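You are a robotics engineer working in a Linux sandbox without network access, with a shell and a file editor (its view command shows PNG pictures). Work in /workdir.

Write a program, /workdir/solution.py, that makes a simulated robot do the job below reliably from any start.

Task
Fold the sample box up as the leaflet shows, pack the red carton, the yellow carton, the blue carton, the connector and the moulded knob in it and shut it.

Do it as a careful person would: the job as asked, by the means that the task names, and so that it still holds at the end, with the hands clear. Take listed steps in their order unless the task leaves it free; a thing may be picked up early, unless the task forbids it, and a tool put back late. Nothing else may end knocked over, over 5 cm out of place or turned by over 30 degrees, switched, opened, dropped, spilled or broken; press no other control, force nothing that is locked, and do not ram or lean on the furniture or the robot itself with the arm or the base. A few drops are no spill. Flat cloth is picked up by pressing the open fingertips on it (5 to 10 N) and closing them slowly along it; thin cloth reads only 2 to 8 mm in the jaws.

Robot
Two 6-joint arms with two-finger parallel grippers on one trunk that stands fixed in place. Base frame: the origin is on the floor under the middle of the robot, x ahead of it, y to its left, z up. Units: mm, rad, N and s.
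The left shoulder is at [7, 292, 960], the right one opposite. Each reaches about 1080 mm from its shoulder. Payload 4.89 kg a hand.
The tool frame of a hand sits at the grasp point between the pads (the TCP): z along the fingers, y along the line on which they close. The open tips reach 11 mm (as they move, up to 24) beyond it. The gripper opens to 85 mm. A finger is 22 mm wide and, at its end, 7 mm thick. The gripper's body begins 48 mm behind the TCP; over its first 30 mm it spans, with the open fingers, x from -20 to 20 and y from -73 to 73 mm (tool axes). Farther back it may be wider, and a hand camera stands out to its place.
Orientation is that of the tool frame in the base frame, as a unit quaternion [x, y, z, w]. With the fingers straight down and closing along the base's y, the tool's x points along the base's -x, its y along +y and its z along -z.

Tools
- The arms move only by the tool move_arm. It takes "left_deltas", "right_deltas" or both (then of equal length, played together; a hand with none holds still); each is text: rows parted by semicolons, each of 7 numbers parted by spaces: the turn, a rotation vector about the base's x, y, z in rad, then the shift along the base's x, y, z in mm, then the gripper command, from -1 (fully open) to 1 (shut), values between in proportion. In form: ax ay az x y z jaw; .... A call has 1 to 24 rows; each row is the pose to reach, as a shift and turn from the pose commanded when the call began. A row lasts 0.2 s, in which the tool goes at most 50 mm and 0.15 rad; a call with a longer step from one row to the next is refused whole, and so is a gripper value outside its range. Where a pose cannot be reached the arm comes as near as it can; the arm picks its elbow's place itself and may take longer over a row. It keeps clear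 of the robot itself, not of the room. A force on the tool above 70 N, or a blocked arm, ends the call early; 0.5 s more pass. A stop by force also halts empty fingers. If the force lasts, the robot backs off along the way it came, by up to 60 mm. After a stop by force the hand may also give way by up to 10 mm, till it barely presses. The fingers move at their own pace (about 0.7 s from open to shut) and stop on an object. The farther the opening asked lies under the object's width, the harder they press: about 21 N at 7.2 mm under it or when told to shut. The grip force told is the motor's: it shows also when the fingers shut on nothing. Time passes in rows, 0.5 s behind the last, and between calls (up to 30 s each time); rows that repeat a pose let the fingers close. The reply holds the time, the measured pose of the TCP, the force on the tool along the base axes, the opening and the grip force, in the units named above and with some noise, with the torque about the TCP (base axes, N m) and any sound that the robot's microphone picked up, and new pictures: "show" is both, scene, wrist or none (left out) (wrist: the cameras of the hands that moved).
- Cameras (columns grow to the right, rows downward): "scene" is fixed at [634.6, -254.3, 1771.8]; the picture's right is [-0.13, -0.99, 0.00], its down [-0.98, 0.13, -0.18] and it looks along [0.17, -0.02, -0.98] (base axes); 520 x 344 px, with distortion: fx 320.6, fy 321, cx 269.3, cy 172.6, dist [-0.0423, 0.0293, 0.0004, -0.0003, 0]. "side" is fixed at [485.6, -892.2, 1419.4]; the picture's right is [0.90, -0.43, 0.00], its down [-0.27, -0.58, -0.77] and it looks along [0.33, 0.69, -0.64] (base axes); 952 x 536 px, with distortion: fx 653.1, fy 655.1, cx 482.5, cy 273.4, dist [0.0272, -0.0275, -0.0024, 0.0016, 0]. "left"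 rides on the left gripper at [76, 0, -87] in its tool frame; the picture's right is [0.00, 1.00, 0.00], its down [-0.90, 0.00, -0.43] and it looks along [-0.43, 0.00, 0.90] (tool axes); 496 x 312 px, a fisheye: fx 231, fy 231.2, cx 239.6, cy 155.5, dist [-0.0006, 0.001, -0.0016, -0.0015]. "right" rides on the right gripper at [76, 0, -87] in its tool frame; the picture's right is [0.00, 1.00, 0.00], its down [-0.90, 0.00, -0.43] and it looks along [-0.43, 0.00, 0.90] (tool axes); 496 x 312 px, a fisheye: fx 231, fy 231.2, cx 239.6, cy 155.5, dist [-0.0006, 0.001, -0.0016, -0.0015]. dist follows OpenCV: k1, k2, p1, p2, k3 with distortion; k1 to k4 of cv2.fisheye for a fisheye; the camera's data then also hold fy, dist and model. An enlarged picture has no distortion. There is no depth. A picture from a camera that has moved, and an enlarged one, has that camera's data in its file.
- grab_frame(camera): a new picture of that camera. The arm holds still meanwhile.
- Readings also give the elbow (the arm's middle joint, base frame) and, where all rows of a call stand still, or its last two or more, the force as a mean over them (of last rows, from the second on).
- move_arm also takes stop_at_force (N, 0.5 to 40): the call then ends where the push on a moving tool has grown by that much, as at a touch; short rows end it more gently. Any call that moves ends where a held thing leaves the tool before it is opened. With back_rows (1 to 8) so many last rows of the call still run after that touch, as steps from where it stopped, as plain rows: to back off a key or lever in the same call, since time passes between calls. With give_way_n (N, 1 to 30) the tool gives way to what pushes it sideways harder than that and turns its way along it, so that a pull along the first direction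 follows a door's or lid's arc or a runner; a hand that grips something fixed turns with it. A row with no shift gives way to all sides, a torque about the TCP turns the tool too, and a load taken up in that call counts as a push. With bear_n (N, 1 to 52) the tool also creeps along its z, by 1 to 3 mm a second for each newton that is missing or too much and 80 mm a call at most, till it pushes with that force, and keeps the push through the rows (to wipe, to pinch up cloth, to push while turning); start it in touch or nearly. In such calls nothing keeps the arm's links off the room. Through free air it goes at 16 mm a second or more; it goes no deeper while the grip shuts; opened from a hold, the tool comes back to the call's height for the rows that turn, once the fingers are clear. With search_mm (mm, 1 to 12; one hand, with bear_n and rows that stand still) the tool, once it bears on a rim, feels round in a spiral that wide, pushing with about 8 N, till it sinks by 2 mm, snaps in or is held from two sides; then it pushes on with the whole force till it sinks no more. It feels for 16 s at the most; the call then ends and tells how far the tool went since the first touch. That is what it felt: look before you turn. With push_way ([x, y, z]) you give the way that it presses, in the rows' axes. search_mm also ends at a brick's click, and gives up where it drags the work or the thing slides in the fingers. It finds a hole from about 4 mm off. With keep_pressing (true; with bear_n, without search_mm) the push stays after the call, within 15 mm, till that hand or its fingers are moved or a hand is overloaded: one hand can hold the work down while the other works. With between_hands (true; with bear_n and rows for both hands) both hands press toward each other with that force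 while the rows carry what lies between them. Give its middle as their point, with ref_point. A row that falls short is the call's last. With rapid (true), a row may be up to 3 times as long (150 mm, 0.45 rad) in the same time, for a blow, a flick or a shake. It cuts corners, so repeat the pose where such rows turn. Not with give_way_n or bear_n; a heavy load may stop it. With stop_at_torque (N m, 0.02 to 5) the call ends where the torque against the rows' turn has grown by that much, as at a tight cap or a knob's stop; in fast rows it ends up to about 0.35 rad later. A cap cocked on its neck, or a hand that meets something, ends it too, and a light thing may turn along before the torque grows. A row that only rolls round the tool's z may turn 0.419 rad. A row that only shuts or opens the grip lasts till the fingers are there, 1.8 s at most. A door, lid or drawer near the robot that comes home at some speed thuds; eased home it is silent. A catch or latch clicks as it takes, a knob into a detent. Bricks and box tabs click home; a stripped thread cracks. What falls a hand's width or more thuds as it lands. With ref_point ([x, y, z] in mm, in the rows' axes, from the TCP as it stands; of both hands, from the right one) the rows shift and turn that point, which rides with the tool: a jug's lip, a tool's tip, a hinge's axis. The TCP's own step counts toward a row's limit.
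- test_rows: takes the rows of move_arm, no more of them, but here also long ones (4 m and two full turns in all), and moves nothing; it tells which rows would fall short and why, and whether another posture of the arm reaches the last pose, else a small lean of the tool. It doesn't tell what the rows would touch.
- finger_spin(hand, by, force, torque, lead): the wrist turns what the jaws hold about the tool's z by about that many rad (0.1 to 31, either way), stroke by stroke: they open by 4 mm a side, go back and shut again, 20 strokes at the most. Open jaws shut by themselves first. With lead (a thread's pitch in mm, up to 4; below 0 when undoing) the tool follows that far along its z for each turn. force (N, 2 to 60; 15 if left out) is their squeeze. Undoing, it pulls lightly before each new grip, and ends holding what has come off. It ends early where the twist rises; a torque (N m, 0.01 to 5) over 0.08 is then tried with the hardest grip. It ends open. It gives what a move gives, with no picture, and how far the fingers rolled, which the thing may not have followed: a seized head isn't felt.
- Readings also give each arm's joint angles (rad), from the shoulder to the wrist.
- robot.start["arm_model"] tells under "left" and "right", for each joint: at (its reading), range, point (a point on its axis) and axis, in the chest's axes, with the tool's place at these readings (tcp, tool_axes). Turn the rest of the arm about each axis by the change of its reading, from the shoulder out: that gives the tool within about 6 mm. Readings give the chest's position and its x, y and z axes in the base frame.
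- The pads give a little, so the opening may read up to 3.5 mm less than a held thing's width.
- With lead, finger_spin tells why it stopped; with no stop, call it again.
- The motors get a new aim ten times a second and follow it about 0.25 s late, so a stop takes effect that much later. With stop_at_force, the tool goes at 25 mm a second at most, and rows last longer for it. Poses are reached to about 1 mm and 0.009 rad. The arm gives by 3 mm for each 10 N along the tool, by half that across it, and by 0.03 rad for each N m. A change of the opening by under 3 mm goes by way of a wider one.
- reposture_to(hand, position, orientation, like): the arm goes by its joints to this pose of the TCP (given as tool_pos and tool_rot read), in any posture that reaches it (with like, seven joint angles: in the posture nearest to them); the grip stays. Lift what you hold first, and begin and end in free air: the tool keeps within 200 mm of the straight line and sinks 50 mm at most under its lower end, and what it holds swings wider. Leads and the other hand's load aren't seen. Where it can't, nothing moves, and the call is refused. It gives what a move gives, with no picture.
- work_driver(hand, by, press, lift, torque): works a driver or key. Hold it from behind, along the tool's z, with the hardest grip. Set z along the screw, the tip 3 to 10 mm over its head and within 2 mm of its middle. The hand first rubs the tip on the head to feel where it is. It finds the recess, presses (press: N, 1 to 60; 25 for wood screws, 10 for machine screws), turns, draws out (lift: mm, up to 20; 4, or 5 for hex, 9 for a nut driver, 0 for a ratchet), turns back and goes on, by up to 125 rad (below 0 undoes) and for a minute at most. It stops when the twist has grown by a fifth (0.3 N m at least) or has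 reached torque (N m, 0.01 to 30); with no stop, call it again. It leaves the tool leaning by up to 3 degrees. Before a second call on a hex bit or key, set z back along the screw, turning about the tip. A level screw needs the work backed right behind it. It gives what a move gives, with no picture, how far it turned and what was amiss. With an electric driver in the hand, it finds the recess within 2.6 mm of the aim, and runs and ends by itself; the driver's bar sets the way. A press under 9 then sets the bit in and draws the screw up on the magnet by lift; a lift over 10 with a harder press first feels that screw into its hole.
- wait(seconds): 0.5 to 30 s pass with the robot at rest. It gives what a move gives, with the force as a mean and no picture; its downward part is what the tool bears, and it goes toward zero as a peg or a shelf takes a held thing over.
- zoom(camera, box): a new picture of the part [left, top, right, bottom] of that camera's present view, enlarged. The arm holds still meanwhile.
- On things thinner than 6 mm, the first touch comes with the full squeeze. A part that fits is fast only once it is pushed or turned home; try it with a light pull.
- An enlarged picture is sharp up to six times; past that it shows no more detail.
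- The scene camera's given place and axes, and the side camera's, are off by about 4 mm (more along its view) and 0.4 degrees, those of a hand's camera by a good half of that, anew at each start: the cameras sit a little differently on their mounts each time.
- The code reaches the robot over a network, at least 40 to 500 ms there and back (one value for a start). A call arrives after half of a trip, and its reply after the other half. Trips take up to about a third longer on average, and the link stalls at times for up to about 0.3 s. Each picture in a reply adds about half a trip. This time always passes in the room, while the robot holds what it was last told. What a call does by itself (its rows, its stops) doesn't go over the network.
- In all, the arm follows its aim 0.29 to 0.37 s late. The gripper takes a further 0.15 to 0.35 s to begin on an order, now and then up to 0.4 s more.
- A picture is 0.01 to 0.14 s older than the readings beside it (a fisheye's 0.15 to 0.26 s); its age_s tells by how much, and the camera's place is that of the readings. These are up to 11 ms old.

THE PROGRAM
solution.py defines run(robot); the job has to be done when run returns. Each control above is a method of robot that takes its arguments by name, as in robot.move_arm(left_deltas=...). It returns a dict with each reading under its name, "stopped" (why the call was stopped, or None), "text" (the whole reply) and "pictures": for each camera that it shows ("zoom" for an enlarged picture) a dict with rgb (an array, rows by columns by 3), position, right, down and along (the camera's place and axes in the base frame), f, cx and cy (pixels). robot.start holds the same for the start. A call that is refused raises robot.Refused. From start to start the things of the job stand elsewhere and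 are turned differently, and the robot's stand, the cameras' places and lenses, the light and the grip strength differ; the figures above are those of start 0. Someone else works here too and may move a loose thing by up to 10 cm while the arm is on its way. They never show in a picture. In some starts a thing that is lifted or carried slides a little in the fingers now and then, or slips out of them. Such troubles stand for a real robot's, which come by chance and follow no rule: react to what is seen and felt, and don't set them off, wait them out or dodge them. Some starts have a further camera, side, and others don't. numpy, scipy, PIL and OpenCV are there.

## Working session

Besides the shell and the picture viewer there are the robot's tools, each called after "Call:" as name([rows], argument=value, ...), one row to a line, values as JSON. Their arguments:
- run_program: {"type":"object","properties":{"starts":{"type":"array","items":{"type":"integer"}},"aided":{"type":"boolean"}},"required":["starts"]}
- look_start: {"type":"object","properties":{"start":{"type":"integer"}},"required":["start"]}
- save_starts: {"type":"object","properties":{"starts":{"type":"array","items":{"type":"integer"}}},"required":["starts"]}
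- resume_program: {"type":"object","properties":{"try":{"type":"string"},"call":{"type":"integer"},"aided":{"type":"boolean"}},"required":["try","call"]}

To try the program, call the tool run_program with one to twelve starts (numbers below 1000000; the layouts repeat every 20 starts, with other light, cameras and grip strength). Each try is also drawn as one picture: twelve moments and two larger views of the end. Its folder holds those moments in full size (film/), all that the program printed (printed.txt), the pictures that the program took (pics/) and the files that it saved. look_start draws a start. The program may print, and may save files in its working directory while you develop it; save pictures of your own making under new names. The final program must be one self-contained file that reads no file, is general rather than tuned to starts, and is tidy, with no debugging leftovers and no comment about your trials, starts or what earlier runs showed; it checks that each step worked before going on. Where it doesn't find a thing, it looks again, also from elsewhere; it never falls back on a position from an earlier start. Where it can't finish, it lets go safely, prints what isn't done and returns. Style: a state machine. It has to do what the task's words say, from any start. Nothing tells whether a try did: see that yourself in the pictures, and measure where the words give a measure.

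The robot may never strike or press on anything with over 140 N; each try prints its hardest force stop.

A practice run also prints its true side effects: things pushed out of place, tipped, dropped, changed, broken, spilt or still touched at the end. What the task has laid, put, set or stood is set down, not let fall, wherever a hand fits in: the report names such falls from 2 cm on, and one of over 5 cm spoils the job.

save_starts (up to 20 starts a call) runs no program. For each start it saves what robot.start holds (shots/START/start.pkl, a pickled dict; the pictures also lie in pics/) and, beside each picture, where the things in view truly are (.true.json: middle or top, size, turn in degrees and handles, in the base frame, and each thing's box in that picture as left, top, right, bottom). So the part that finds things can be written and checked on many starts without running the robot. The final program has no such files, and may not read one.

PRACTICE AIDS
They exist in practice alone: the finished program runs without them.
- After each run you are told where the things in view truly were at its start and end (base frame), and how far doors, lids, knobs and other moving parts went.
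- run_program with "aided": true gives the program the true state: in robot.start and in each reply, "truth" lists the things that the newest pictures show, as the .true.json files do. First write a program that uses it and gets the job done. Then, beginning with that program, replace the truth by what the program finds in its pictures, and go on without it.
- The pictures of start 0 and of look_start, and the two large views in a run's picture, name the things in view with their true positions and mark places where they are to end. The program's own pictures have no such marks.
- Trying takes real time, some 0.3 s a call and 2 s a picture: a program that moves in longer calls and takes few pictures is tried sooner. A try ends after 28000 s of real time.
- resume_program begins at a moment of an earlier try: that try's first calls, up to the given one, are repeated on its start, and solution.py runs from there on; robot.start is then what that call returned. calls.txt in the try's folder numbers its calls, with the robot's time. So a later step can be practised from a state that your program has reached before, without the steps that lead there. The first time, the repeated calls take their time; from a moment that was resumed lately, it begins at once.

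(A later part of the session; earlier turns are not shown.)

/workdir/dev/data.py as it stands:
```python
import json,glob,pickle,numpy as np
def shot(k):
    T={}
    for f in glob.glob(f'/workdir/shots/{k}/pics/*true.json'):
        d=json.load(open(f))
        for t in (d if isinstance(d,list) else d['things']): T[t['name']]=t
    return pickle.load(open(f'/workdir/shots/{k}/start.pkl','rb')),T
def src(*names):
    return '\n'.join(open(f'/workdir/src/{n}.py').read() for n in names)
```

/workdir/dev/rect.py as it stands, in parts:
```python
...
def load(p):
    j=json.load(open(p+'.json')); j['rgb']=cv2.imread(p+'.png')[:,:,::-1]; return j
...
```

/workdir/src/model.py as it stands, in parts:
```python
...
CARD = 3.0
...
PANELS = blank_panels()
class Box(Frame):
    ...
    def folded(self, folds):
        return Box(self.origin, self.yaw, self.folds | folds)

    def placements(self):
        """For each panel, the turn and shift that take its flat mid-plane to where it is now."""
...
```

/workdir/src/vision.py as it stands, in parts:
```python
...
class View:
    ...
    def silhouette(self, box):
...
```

```bash
cd /workdir; cp src/motion.py dev/motion_old.py
cat > src/motion.py <<'E'
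"""Folds the sample box, packs it and shuts it.

The box is followed as a model of panels and creases that is fitted to the hand cameras' pictures. Flaps are lifted
from below where they overhang the table's edge, and are bent past their place because the card springs back.
Lengths are in mm and angles in degrees.
"""
import re
from collections import Counter

import cv2
import numpy as np
from scipy import ndimage
from scipy.spatial.transform import Rotation

UP = np.array([0.0, 0.0, 1.0])
HANDS = ('left', 'right')
OTHER = {'left': 'right', 'right': 'left'}


class Setback(Exception):
    """A step did not work."""


# ---------------------------------------------------------------- geometry

def unit(v):
    v = np.asarray(v, float)
    return v / np.linalg.norm(v)


def turn(axis, degrees):
    return Rotation.from_rotvec(unit(axis) * np.radians(degrees)).as_matrix()


def wrap(degrees, period=360):
    return (degrees + period / 2) % period - period / 2


def heading(v):
    return np.degrees(np.arctan2(v[1], v[0]))


def planar(degrees):
    return np.array([np.cos(np.radians(degrees)), np.sin(np.radians(degrees))])


def level(degrees):
    return np.array([*planar(degrees), 0.0])


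def apart(a, b):
    return np.hypot(a[0] - b[0], a[1] - b[1])


def clearance(polygon, points):
    """The least distance of the points from the polygon's convex hull, seen from above; negative inside."""
    hull = cv2.convexHull(np.float32(polygon)[:, :2].copy())
    return min((-cv2.pointPolygonTest(hull, (float(p[0]), float(p[1])), True) for p in points), default=np.inf)


class Frame:
    """A frame on the table top: u and v lie in it, z is the height over it."""

    def __init__(self, origin, yaw):
        self.origin, self.yaw = np.array(origin, float), wrap(yaw)
        self.R = np.stack([level(yaw), level(yaw + 90), UP], 1)

    def point(self, u, v, z=0.0):
        return self.origin + self.way(u, v, z)

    def way(self, u, v, z=0.0):
        return self.R @ np.array([u, v, z], float)

    def local(self, p):
        return (np.asarray(p, float) - self.origin) @ self.R


# ---------------------------------------------------------------- moving

REACH = 910.0
ROLL = 150.0


def tip_length(width):
    """How far the fingertips reach beyond the TCP at this opening."""
    return float(np.interp(width, [0, 10, 20, 40, 60, 75, 85], [24, 24, 23.7, 22, 18.5, 14.5, 11]))


class Pose:
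    """A hand's pose: the middle between its fingertips, the way its camera faces while it is upright,
    the lean of its body (a level vector), its opening and the opening asked of it."""

    def __init__(self, tip, facing, lean=(0, 0, 0), width=0.0, asked=None):
        self.tip, self.facing, self.lean = np.array(tip, float), facing, np.array(lean, float)
        self.width, self.asked = width, width if asked is None else asked

    @classmethod
    def from_axes(cls, tip, R, width):
        body = -R[:, 2]
        lean = level(heading(body)) * np.degrees(np.arccos(np.clip(body[2], -1, 1)))
        tilt = Rotation.from_rotvec(np.radians(np.cross(UP, lean))).as_matrix()
        return cls(tip, heading(tilt.T @ R[:, 0]), lean, width)

    @property
    def R(self):
        tilt = Rotation.from_rotvec(np.radians(np.cross(UP, self.lean))).as_matrix()
        return tilt @ np.stack([level(self.facing), level(self.facing - 90), -UP], 1)

    @property
    def tcp(self):
        return self.tip - self.R[:, 2] * tip_length(self.width)

    def but(self, **changes):
        values = dict(tip=self.tip, facing=self.facing, lean=self.lean, width=self.width)
        if 'width' not in changes:
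            values['asked'] = self.asked
        return Pose(**(values | changes))

    def shifted(self, by):
        return self.but(tip=self.tip + by)

    def carried(self, start, end):
        """This pose as it rides along with a frame that goes from start to end."""
        return self.but(tip=end.point(*start.local(self.tip)), facing=self.facing + end.yaw - start.yaw,
                        lean=end.R @ start.R.T @ self.lean)

    def fingers(self, step=1.0):
        """Points on the edges of both fingers, from the middle of their tips."""
        back = np.arange(0, 60, step)
        thick = np.interp(back, [0, 6.9, 7, 30, 52, 60], [7, 7, 13, 15, 33, 39])
        wide = np.where(back < 7, 11, 14)
        return np.concatenate([np.stack([x * wide, side * (self.width / 2 + y * thick), -back], 1)
                               for x in (-1, 0, 1) for side in (-1, 1) for y in (0, 1)]) @ self.R.T


class Arms:
    """Moves the two hands through lists of poses and keeps the newest readings."""

    def __init__(self, robot):
        self.robot, self.reading = robot, dict(robot.start)
        chest, axes = np.array(robot.start['chest position']), np.array(robot.start['chest axes'])
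        self.base = {h: chest + np.array(robot.start['arm_model'][h]['point'][0]) @ axes for h in HANDS}
        self.aim = {h: self.pose(h, min(self.width(h), 85.0)) for h in HANDS}

    def call(self, name, **arguments):
        reply = getattr(self.robot, name)(**arguments)
        self.reading.update(reply)
        return reply

    def width(self, hand):
        return self.reading[hand + '_gripper_width']

    def bearing(self, hand):
        """How hard the hand presses down."""
        return self.reading[hand + '_wrist_force'][2]

    def pose(self, hand, width=None):
        R = Rotation.from_quat(self.reading[hand + '_tool_rot']).as_matrix()
        width = self.aim[hand].width if width is None else width
        return Pose.from_axes(self.reading[hand + '_tool_pos'] + R[:, 2] * tip_length(width), R, width)

    def settle(self, *hands):
        """Takes the measured pose as the commanded one; right when the hand bears no load."""
        for hand in hands:
            self.aim[hand] = self.pose(hand).but(asked=self.aim[hand].asked)

    def homeward(self, hand, point):
        return level(heading(self.base[hand] - point))

    def roll(self, hand, pose):
        """The wrist's roll: zero when the camera faces the arm's own base."""
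        return wrap(pose.facing - heading(self.base[hand] - pose.tip))

    def stretch(self, hand, poses):
        """The greatest distance of the wrist from the shoulder."""
        return max(np.linalg.norm(p.tcp - 242 * p.R[:, 2] - self.base[hand]) for p in poses)

    def within_reach(self, hand, path, way, most=30):
        """The poses path(lean) for the least lean along this way with which the arm reaches them all."""
        for degrees in range(0, most + 1, 2):
            poses = path(way * degrees)
            if self.stretch(hand, poses) <= REACH:
                break
        return poses

    def rows_between(self, hand, a, b, step):
        swing = wrap(heading(self.base[hand] - b.tip) - heading(self.base[hand] - a.tip))
        spin = self.roll(hand, b) - self.roll(hand, a) + swing
        angle = np.radians(np.hypot(spin, np.linalg.norm(b.lean - a.lean)) * 1.1)
        distance = np.linalg.norm(b.tcp - a.tcp)
        count = max(1, int(np.ceil(max(distance / step, (distance + 24 * angle) / 47, angle / 0.145))))
        mix = lambda p, q, k: p + (q - p) * k / count
        return [Pose(mix(a.tip, b.tip, k), mix(a.facing, a.facing + spin, k), mix(a.lean, b.lean, k),
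                     mix(a.width, b.width, k), b.asked if k == count else mix(a.asked, b.asked, k))
                for k in range(1, count + 1)]

    def row(self, hand, pose):
        start = self.aim[hand]
        jaw = np.clip(1 - 2 * pose.asked / 85, -1, 1)
        values = [*Rotation.from_matrix(pose.R @ start.R.T).as_rotvec(), *(pose.tcp - start.tcp), jaw]
        return ' '.join('%.5f' % x for x in values)

    def move(self, paths, step=44.0, carrying=False, show=None, **options):
        """Runs each hand through its poses. Returns whether a touch (stop_at_force) ended the motion early."""
        rows = {h: [row for a, b in zip([self.aim[h]] + poses, poses) for row in self.rows_between(h, a, b, step)]
                for h, poses in paths.items()}
        count = max(len(r) for r in rows.values())
        for first in range(0, count, 24):
            batch = {h: [r[min(k, len(r) - 1)] for k in range(first, min(count, first + 24))]
                     for h, r in rows.items()}
            deltas = {h + '_deltas': '; '.join(self.row(h, p) for p in r) for h, r in batch.items()}
            reply = self.call('move_arm', **deltas, **options, **({'show': show} if show and first + 24 >= count else {}))
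            stopped, short = reply['stopped'], 'out of reach' in reply['text']
            if not stopped and not short:
                self.aim.update({h: r[-1] for h, r in batch.items()})
                continue
            found = re.search(r'stopped in row (\d+)', reply['text'])
            done = first + (int(found[1]) if found else 24)
            rest = {h: r[min(done, len(r) - 1):] for h, r in rows.items()}
            self.aim.update({h: r[0] for h, r in rest.items()})
            self.settle(*paths)
            if stopped and 'left the tool' in stopped and not carrying:
                return self.move(rest, step, carrying, show, **options)
            if stopped and 'left the tool' not in stopped and 'stop_at_force' in options:
                return True
            raise Setback(stopped or 'a pose is out of reach')
        return False

    def press(self, hand, force, keep=False):
        """Presses straight down where the hand stands."""
        for _ in range(3):
            self.move({hand: [self.aim[hand]] * 6}, bear_n=force, push_way=[0, 0, -1],
                      **({'keep_pressing': True} if keep else {}))
            if self.bearing(hand) > 0.6 * force:
                return
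            self.settle(hand)
        raise Setback('nothing bears the hand where it presses')
E
cat > src/paths.py <<'E'

# ---------------------------------------------------------------- paths on the box
# s is +1 or -1: the side of the box, along its u, from which a hand works.

def touching(pose, box, panel, place, gap=0.0):
    """The pose, shifted so that its fingers touch the panel from outside at this place of the flat blank."""
    R, t = box.placements()[panel]
    outline = np.array(PANELS[panel][3])
    fingers = pose.fingers() @ R
    flat = fingers[:, :2] + place
    over = ((flat >= outline.min(0) - 1) & (flat <= outline.max(0) + 1)).all(1)
    return pose.but(tip=R @ [*place, -CARD / 2 - fingers[over, 2].max() - gap] + t)


def sweep_path(box, panel, along, top, facing, lean):
    """A leaning finger's way in under an overhanging flap, round with it up to the angle top, and off it again."""
    parent, crease, run, outline = PANELS[panel]
    out, length = box.placements()[parent][0] @ [*run, 0], np.max((np.array(outline) - crease) @ run)
    finger = Pose(box.origin, facing, out * lean)

    def at(angle):
        radius = length - np.interp(angle, [0, 45, 130], [8, 11, 12])
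        place = np.add(crease, np.multiply(run, radius)) + along * np.abs(run[::-1])
        return touching(finger, box.folded({panel: angle}), panel, place)

    arc = [at(a) for a in np.linspace(0, top, int(top / 10) + 1)]
    outside = arc[0].shifted(out * 28 - UP * 4)
    return [outside.shifted(UP * 50)], [outside, arc[0].shifted(-UP * 4)] + arc, arc[::-3][1:4]


def ear_path(box, s, end, lean):
    """An upright finger's way round with an ear, and back off it."""
    ear, finger = ('ear', s, end), Pose(box.origin, heading(box.way(s, 0)), lean)

    def at(angle, gap=0.0):
        pose = touching(finger, box.folded({('side', s): 86, ear: angle}), ear, (103 * s, 90.7 * end), gap)
        return pose.but(tip=[*pose.tip[:2], box.origin[2] + 18])

    return [at(0, 14)] + [at(a) for a in np.linspace(0, 155, 11)] + [at(a) for a in (125, 100, 75)]


def front_path(box, s):
    """A finger's way in under the front wall, up with it, and over with the inner wall."""
    out, facing = box.way(0, -1), heading(box.way(s, 0))
    at = lambda folds, lean, v: touching(Pose(box.origin, facing, out * lean), box.folded(folds), 'inner', (30 * s, v))
    rise = [at({'front': a, 'top': 0, 'inner': 0}, 45 - a / 6, np.interp(a, [0, 45], [-142, -140]))
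            for a in np.linspace(0, 90, 11)]
    roll = [at({'front': 90, 'top': a, 'inner': 0}, np.interp(a, [0, 70], [30, 0]), -140) for a in range(10, 91, 10)]
    outside = rise[0].shifted(out * 30 - UP * 4)
    return [outside.shifted(UP * 50)], [outside, rise[0].shifted(-UP * 4)] + rise, roll


def front_pinch(box, s, angle, slack=0.0):
    """Upright jaws with one pad behind the front wall and one tip on the inner wall, turned over by this angle."""
    out, z = np.array([-6.7, 42.5]) + 28 * planar(90 + angle) - CARD / 2 * planar(180 + angle)
    width = CARD / 2 + slack - out
    return Pose(box.point(30 * s, -64 - out - width / 2, z), heading(box.way(s, 0)), width=width)


def back_path(box, s):
    """A finger's way under the overhanging lid and along it toward the back wall, which it raises."""
    out = box.way(s * np.cos(np.radians(30)), np.sin(np.radians(30)))
    return [touching(Pose(box.origin, heading(out), out * np.interp(a, [40, 90], [62, 50])),
                     box.folded({'back': a, 'lid': 0}), 'lid', (60 * s, np.interp(a, [0, 22, 50, 90], [199, 192, 126, 116])))
            for a in np.linspace(0, 93, 14)]


def lid_ridge(back, lid):
    """Where the tuck's crease is, as (v, z)."""
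    return np.array([64, CARD / 2]) + 41 * planar(back) + 118 * planar(back + lid)


def straddle(box, s, rear, front, aside=0.0):
    """Jaws whose tips are at these two places (v, z) over the box's middle."""
    span = np.subtract(front, rear)
    tilt = 180 - heading(span)
    R = turn(box.way(1, 0), -tilt) @ turn(box.way(0, 1), s * aside) @ Pose(box.origin, heading(box.way(s, 0))).R
    middle = rear + span / 2 + 11 * np.sin(np.radians(aside)) * planar(90 - tilt)
    return Pose.from_axes(box.point(0, *middle), R, np.linalg.norm(span))


def lid_push(box, s, back, lid, below, lean):
    """Open jaws round the tuck, the rear pad pushing the lid from behind."""
    way = back + lid
    off = CARD / 2 + below * np.tan(np.radians(max(0, 90 - way - lean)))
    rear = lid_ridge(back, lid) - below * planar(way) + off * planar(way - 90)
    return straddle(box, s, rear, rear + 60 * planar(180 - lean), 8)


def lid_cradle(box, s, lid, tuck, on_lid, on_tuck, aside=0.0):
    """Jaws with one tip on the lid and one on the tuck, at these distances from the crease between them."""
    ridge, way = lid_ridge(90, lid), 90 + lid
    return straddle(box, s, ridge - on_lid * planar(way) + CARD / 2 * planar(way - 90),
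                    ridge + on_tuck * planar(way + tuck) + CARD / 2 * planar(way + tuck - 90), aside)


def wall_pinch(box, s, z, width, asked=None):
    """Jaws round the front wall that lean out over a side, clear of the lid's way."""
    return Pose(box.point(49 * s, -60, z), heading(box.way(s, 0)), box.way(45 * s, 0), width, asked)


def route(start, goal, spin, lead=1.0):
    """Frames from start to goal; with lead under 1 the turn comes early, over 1 late."""
    a, b = start.point(0, 40), goal.point(0, 40)
    steps = max(2, int(max(apart(a, b) / 20, abs(spin) / 8)) + 1)
    yaws = [(k / steps, start.yaw + spin * (k / steps) ** lead) for k in range(steps + 1)]
    return [Frame(a + (b - a) * k - 40 * level(yaw + 90), yaw) for k, yaw in yaws]
E
cat >> src/vision.py <<'E'


def fold_seen(views, box, name):
    """The angle of a crease at which the box's silhouette covers the most card and the least else."""
    angles = np.arange(0, 121, 10.0)
    gains = [(2 * view.card - 1) * (view.brightness > 0.25) for view in views]
    scores = [sum((view.silhouette(box.folded({name: a})) * gain).sum() for view, gain in zip(views, gains))
              - 1.5 * abs(a - box.folds[name]) for a in [box.folds[name], *angles]]
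    return [box.folds[name], *angles][np.argmax(scores)]
E
python3 -c "
import pickle; s=pickle.load(open('/workdir/shots/8/start.pkl','rb')); print(s['arm_model']['left']['point'][0], type(s['left_tool_pos']), s['chest axes'])"; grep -h "stopped in" runs/*/log.txt | sed -E 's/.*(stopped in)/\1/' | cut -c1-170 | sed -E 's/[0-9.]+/N/g' | sort | uniq -c | sort -rn | head; grep -h "q6" runs/033_start8/log.txt | sed -n 20,30p | cut -c1-170
```

```text
[60.0, 420.0, 0.0] <class 'list'> [[1.0, -0.0004, 0.0], [0.0004, 1.0, 0.0], [0.0, 0.0, 1.0]]
     36 stopped in row N (right hand): the force on the tool changed by as muc
     14 stopped in row N (right hand): the held thing left the tool; the commanded pose is now the measured one
      9 stopped in row N (left hand): the force on the tool changed by as much
      8 stopped in row N (right hand): the held thing left the tool;
      7 stopped in row N (right hand): the held thing left the tool; the comma
      4 stopped in row N (left hand): the force on the tool passed its limit at N N (the readings are from after the stop); the commanded pose is now the mea stops so far: N, th
      4 stopped in row N (left hand): the force on the tool passed its limit at N N (the readings are from after the stop); the commanded
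      3 stopped in row N (left hand): the force on the tool changed by as much as was asked; the commanded pose now lies on the row's line, as far along as th stops so far: N, th
      3 stopped in row N (left hand): the force on the tool changed by as much as was asked; the commanded pose now lies on the row's line
      2 stopped in row N (right hand): the held thing left the tool; the comma stops so far: N, the hardest at N N
20 move t 208.1 r p[ 536.7 -198.2  763.2] F[-4.7 -0.6 -0.1] w0.0 q6 -78 
21 wait t 210.8 l p[ 611.1 -148.   742.8] F[-5.7  3.3 38.2] w0.2 q6 30 r p[ 536.9 -198.4  763.2] F[-3.3 -1.   0. ] w0.0 q6 -78 
22 move t 212.6 r p[ 501.6 -197.1  808.2] F[-0.1 -0.2 -0.1] w0.0 q6 -77 
23 move t 214.1 l p[ 608.3 -146.8  841.2] F[-0.1  0.8  0.1] w0.2 q6 31 r p[ 503.1 -198.5  868.2] F[-0.1  0.5  0.3] w0.0 q6 -77 
24 move t 217.1 r p[ 562.7 -398.3  901.2] F[0.4 1.  0.1] w0.0 q6 -103 
25 move t 220.9 l p[542.6 -58.5 799.8] F[ 0.8  0.4 -0.8] w0.2 q6 -21 r p[ 759.8 -190.4  750.5] F[ 1.1 -0.9 -0.6] w0.0 q6 -167 
26 move t 222.9 r p[ 759.6 -190.3  744.9] F[-12.9   0.2  40.5] w0.0 q6 -168 
27 move t 225.7 l p[ 558.  -110.5  707.3] F[-0.2  0.4 -0.8] w0.2 q6 -18 
28 move t 227.3 l p[ 563.7 -110.6  764.1] F[-0.7  1.  -0.8] w0.2 q6 -18 
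29 move t 229.0 l p[ 636.8 -111.   775.8] F[-3.3  0.1 -0.3] w0.2 q6 -22 
30 move t 231.1 l p[ 681.7 -111.5  796. ] F[-2.  -1.4 -1.1] w0.2 q6 -27 
```

```bash
cd /workdir && ls && cat src/motion.py
```

```text
dev
lg.sh
mk.sh
pics
runs
shots
solution.py
src
start0
summ.py
"""Folds the sample box, packs it and shuts it.

The box is followed as a model of panels and creases that is fitted to the hand cameras' pictures. Flaps are lifted
from below where they overhang the table's edge, and are bent past their place because the card springs back.
Lengths are in mm and angles in degrees.
"""
import re
from collections import Counter

import cv2
import numpy as np
from scipy import ndimage
from scipy.spatial.transform import Rotation

UP = np.array([0.0, 0.0, 1.0])
HANDS = ('left', 'right')
OTHER = {'left': 'right', 'right': 'left'}


class Setback(Exception):
    """A step did not work."""


# ---------------------------------------------------------------- geometry

def unit(v):
    v = np.asarray(v, float)
    return v / np.linalg.norm(v)


def turn(axis, degrees):
    return Rotation.from_rotvec(unit(axis) * np.radians(degrees)).as_matrix()


def wrap(degrees, period=360):
    return (degrees + period / 2) % period - period / 2


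def heading(v):
    return np.degrees(np.arctan2(v[1], v[0]))


def planar(degrees):
    return np.array([np.cos(np.radians(degrees)), np.sin(np.radians(degrees))])


def level(degrees):
    return np.array([*planar(degrees), 0.0])


def apart(a, b):
    return np.hypot(a[0] - b[0], a[1] - b[1])


def clearance(polygon, points):
    """The least distance of the points from the polygon's convex hull, seen from above; negative inside."""
    hull = cv2.convexHull(np.float32(polygon)[:, :2].copy())
    return min((-cv2.pointPolygonTest(hull, (float(p[0]), float(p[1])), True) for p in points), default=np.inf)


class Frame:
    """A frame on the table top: u and v lie in it, z is the height over it."""

    def __init__(self, origin, yaw):
        self.origin, self.yaw = np.array(origin, float), wrap(yaw)
        self.R = np.stack([level(yaw), level(yaw + 90), UP], 1)

    def point(self, u, v, z=0.0):
        return self.origin + self.way(u, v, z)

    def way(self, u, v, z=0.0):
        return self.R @ np.array([u, v, z], float)

    def local(self, p):
        return (np.asarray(p, float) - self.origin) @ self.R


# ---------------------------------------------------------------- moving

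REACH = 910.0
ROLL = 150.0


def tip_length(width):
    """How far the fingertips reach beyond the TCP at this opening."""
    return float(np.interp(width, [0, 10, 20, 40, 60, 75, 85], [24, 24, 23.7, 22, 18.5, 14.5, 11]))


class Pose:
    """A hand's pose: the middle between its fingertips, the way its camera faces while it is upright,
    the lean of its body (a level vector), its opening and the opening asked of it."""

    def __init__(self, tip, facing, lean=(0, 0, 0), width=0.0, asked=None):
        self.tip, self.facing, self.lean = np.array(tip, float), facing, np.array(lean, float)
        self.width, self.asked = width, width if asked is None else asked

    @classmethod
    def from_axes(cls, tip, R, width):
        body = -R[:, 2]
        lean = level(heading(body)) * np.degrees(np.arccos(np.clip(body[2], -1, 1)))
        tilt = Rotation.from_rotvec(np.radians(np.cross(UP, lean))).as_matrix()
        return cls(tip, heading(tilt.T @ R[:, 0]), lean, width)

    @property
    def R(self):
        tilt = Rotation.from_rotvec(np.radians(np.cross(UP, self.lean))).as_matrix()
        return tilt @ np.stack([level(self.facing), level(self.facing - 90), -UP], 1)

    @property
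    def tcp(self):
        return self.tip - self.R[:, 2] * tip_length(self.width)

    def but(self, **changes):
        values = dict(tip=self.tip, facing=self.facing, lean=self.lean, width=self.width)
        if 'width' not in changes:
            values['asked'] = self.asked
        return Pose(**(values | changes))

    def shifted(self, by):
        return self.but(tip=self.tip + by)

    def carried(self, start, end):
        """This pose as it rides along with a frame that goes from start to end."""
        return self.but(tip=end.point(*start.local(self.tip)), facing=self.facing + end.yaw - start.yaw,
                        lean=end.R @ start.R.T @ self.lean)

    def fingers(self, step=1.0):
        """Points on the edges of both fingers, from the middle of their tips."""
        back = np.arange(0, 60, step)
        thick = np.interp(back, [0, 6.9, 7, 30, 52, 60], [7, 7, 13, 15, 33, 39])
        wide = np.where(back < 7, 11, 14)
        return np.concatenate([np.stack([x * wide, side * (self.width / 2 + y * thick), -back], 1)
                               for x in (-1, 0, 1) for side in (-1, 1) for y in (0, 1)]) @ self.R.T


class Arms:
    """Moves the two hands through lists of poses and keeps the newest readings."""

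    def __init__(self, robot):
        self.robot, self.reading = robot, dict(robot.start)
        chest, axes = np.array(robot.start['chest position']), np.array(robot.start['chest axes'])
        self.base = {h: chest + np.array(robot.start['arm_model'][h]['point'][0]) @ axes for h in HANDS}
        self.aim = {h: self.pose(h, min(self.width(h), 85.0)) for h in HANDS}

    def call(self, name, **arguments):
        reply = getattr(self.robot, name)(**arguments)
        self.reading.update(reply)
        return reply

    def width(self, hand):
        return self.reading[hand + '_gripper_width']

    def bearing(self, hand):
        """How hard the hand presses down."""
        return self.reading[hand + '_wrist_force'][2]

    def pose(self, hand, width=None):
        R = Rotation.from_quat(self.reading[hand + '_tool_rot']).as_matrix()
        width = self.aim[hand].width if width is None else width
        return Pose.from_axes(self.reading[hand + '_tool_pos'] + R[:, 2] * tip_length(width), R, width)

    def settle(self, *hands):
        """Takes the measured pose as the commanded one; right when the hand bears no load."""
        for hand in hands:
            self.aim[hand] = self.pose(hand).but(asked=self.aim[hand].asked)

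    def homeward(self, hand, point):
        return level(heading(self.base[hand] - point))

    def roll(self, hand, pose):
        """The wrist's roll: zero when the camera faces the arm's own base."""
        return wrap(pose.facing - heading(self.base[hand] - pose.tip))

    def stretch(self, hand, poses):
        """The greatest distance of the wrist from the shoulder."""
        return max(np.linalg.norm(p.tcp - 242 * p.R[:, 2] - self.base[hand]) for p in poses)

    def within_reach(self, hand, path, way, most=30):
        """The poses path(lean) for the least lean along this way with which the arm reaches them all."""
        for degrees in range(0, most + 1, 2):
            poses = path(way * degrees)
            if self.stretch(hand, poses) <= REACH:
                break
        return poses

    def rows_between(self, hand, a, b, step):
        swing = wrap(heading(self.base[hand] - b.tip) - heading(self.base[hand] - a.tip))
        spin = self.roll(hand, b) - self.roll(hand, a) + swing
        angle = np.radians(np.hypot(spin, np.linalg.norm(b.lean - a.lean)) * 1.1)
        distance = np.linalg.norm(b.tcp - a.tcp)
        count = max(1, int(np.ceil(max(distance / step, (distance + 24 * angle) / 47, angle / 0.145))))
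        mix = lambda p, q, k: p + (q - p) * k / count
        return [Pose(mix(a.tip, b.tip, k), mix(a.facing, a.facing + spin, k), mix(a.lean, b.lean, k),
                     mix(a.width, b.width, k), b.asked if k == count else mix(a.asked, b.asked, k))
                for k in range(1, count + 1)]

    def row(self, hand, pose):
        start = self.aim[hand]
        jaw = np.clip(1 - 2 * pose.asked / 85, -1, 1)
        values = [*Rotation.from_matrix(pose.R @ start.R.T).as_rotvec(), *(pose.tcp - start.tcp), jaw]
        return ' '.join('%.5f' % x for x in values)

    def move(self, paths, step=44.0, carrying=False, show=None, **options):
        """Runs each hand through its poses. Returns whether a touch (stop_at_force) ended the motion early."""
        rows = {h: [row for a, b in zip([self.aim[h]] + poses, poses) for row in self.rows_between(h, a, b, step)]
                for h, poses in paths.items()}
        count = max(len(r) for r in rows.values())
        for first in range(0, count, 24):
            batch = {h: [r[min(k, len(r) - 1)] for k in range(first, min(count, first + 24))]
                     for h, r in rows.items()}
            deltas = {h + '_deltas': '; '.join(self.row(h, p) for p in r) for h, r in batch.items()}
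            reply = self.call('move_arm', **deltas, **options, **({'show': show} if show and first + 24 >= count else {}))
            stopped, short = reply['stopped'], 'out of reach' in reply['text']
            if not stopped and not short:
                self.aim.update({h: r[-1] for h, r in batch.items()})
                continue
            found = re.search(r'stopped in row (\d+)', reply['text'])
            done = first + (int(found[1]) if found else 24)
            rest = {h: r[min(done, len(r) - 1):] for h, r in rows.items()}
            self.aim.update({h: r[0] for h, r in rest.items()})
            self.settle(*paths)
            if stopped and 'left the tool' in stopped and not carrying:
                return self.move(rest, step, carrying, show, **options)
            if stopped and 'left the tool' not in stopped and 'stop_at_force' in options:
                return True
            raise Setback(stopped or 'a pose is out of reach')
        return False

    def press(self, hand, force, keep=False):
        """Presses straight down where the hand stands."""
        for _ in range(3):
            self.move({hand: [self.aim[hand]] * 6}, bear_n=force, push_way=[0, 0, -1],
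                      **({'keep_pressing': True} if keep else {}))
            if self.bearing(hand) > 0.6 * force:
                return
            self.settle(hand)
        raise Setback('nothing bears the hand where it presses')
```

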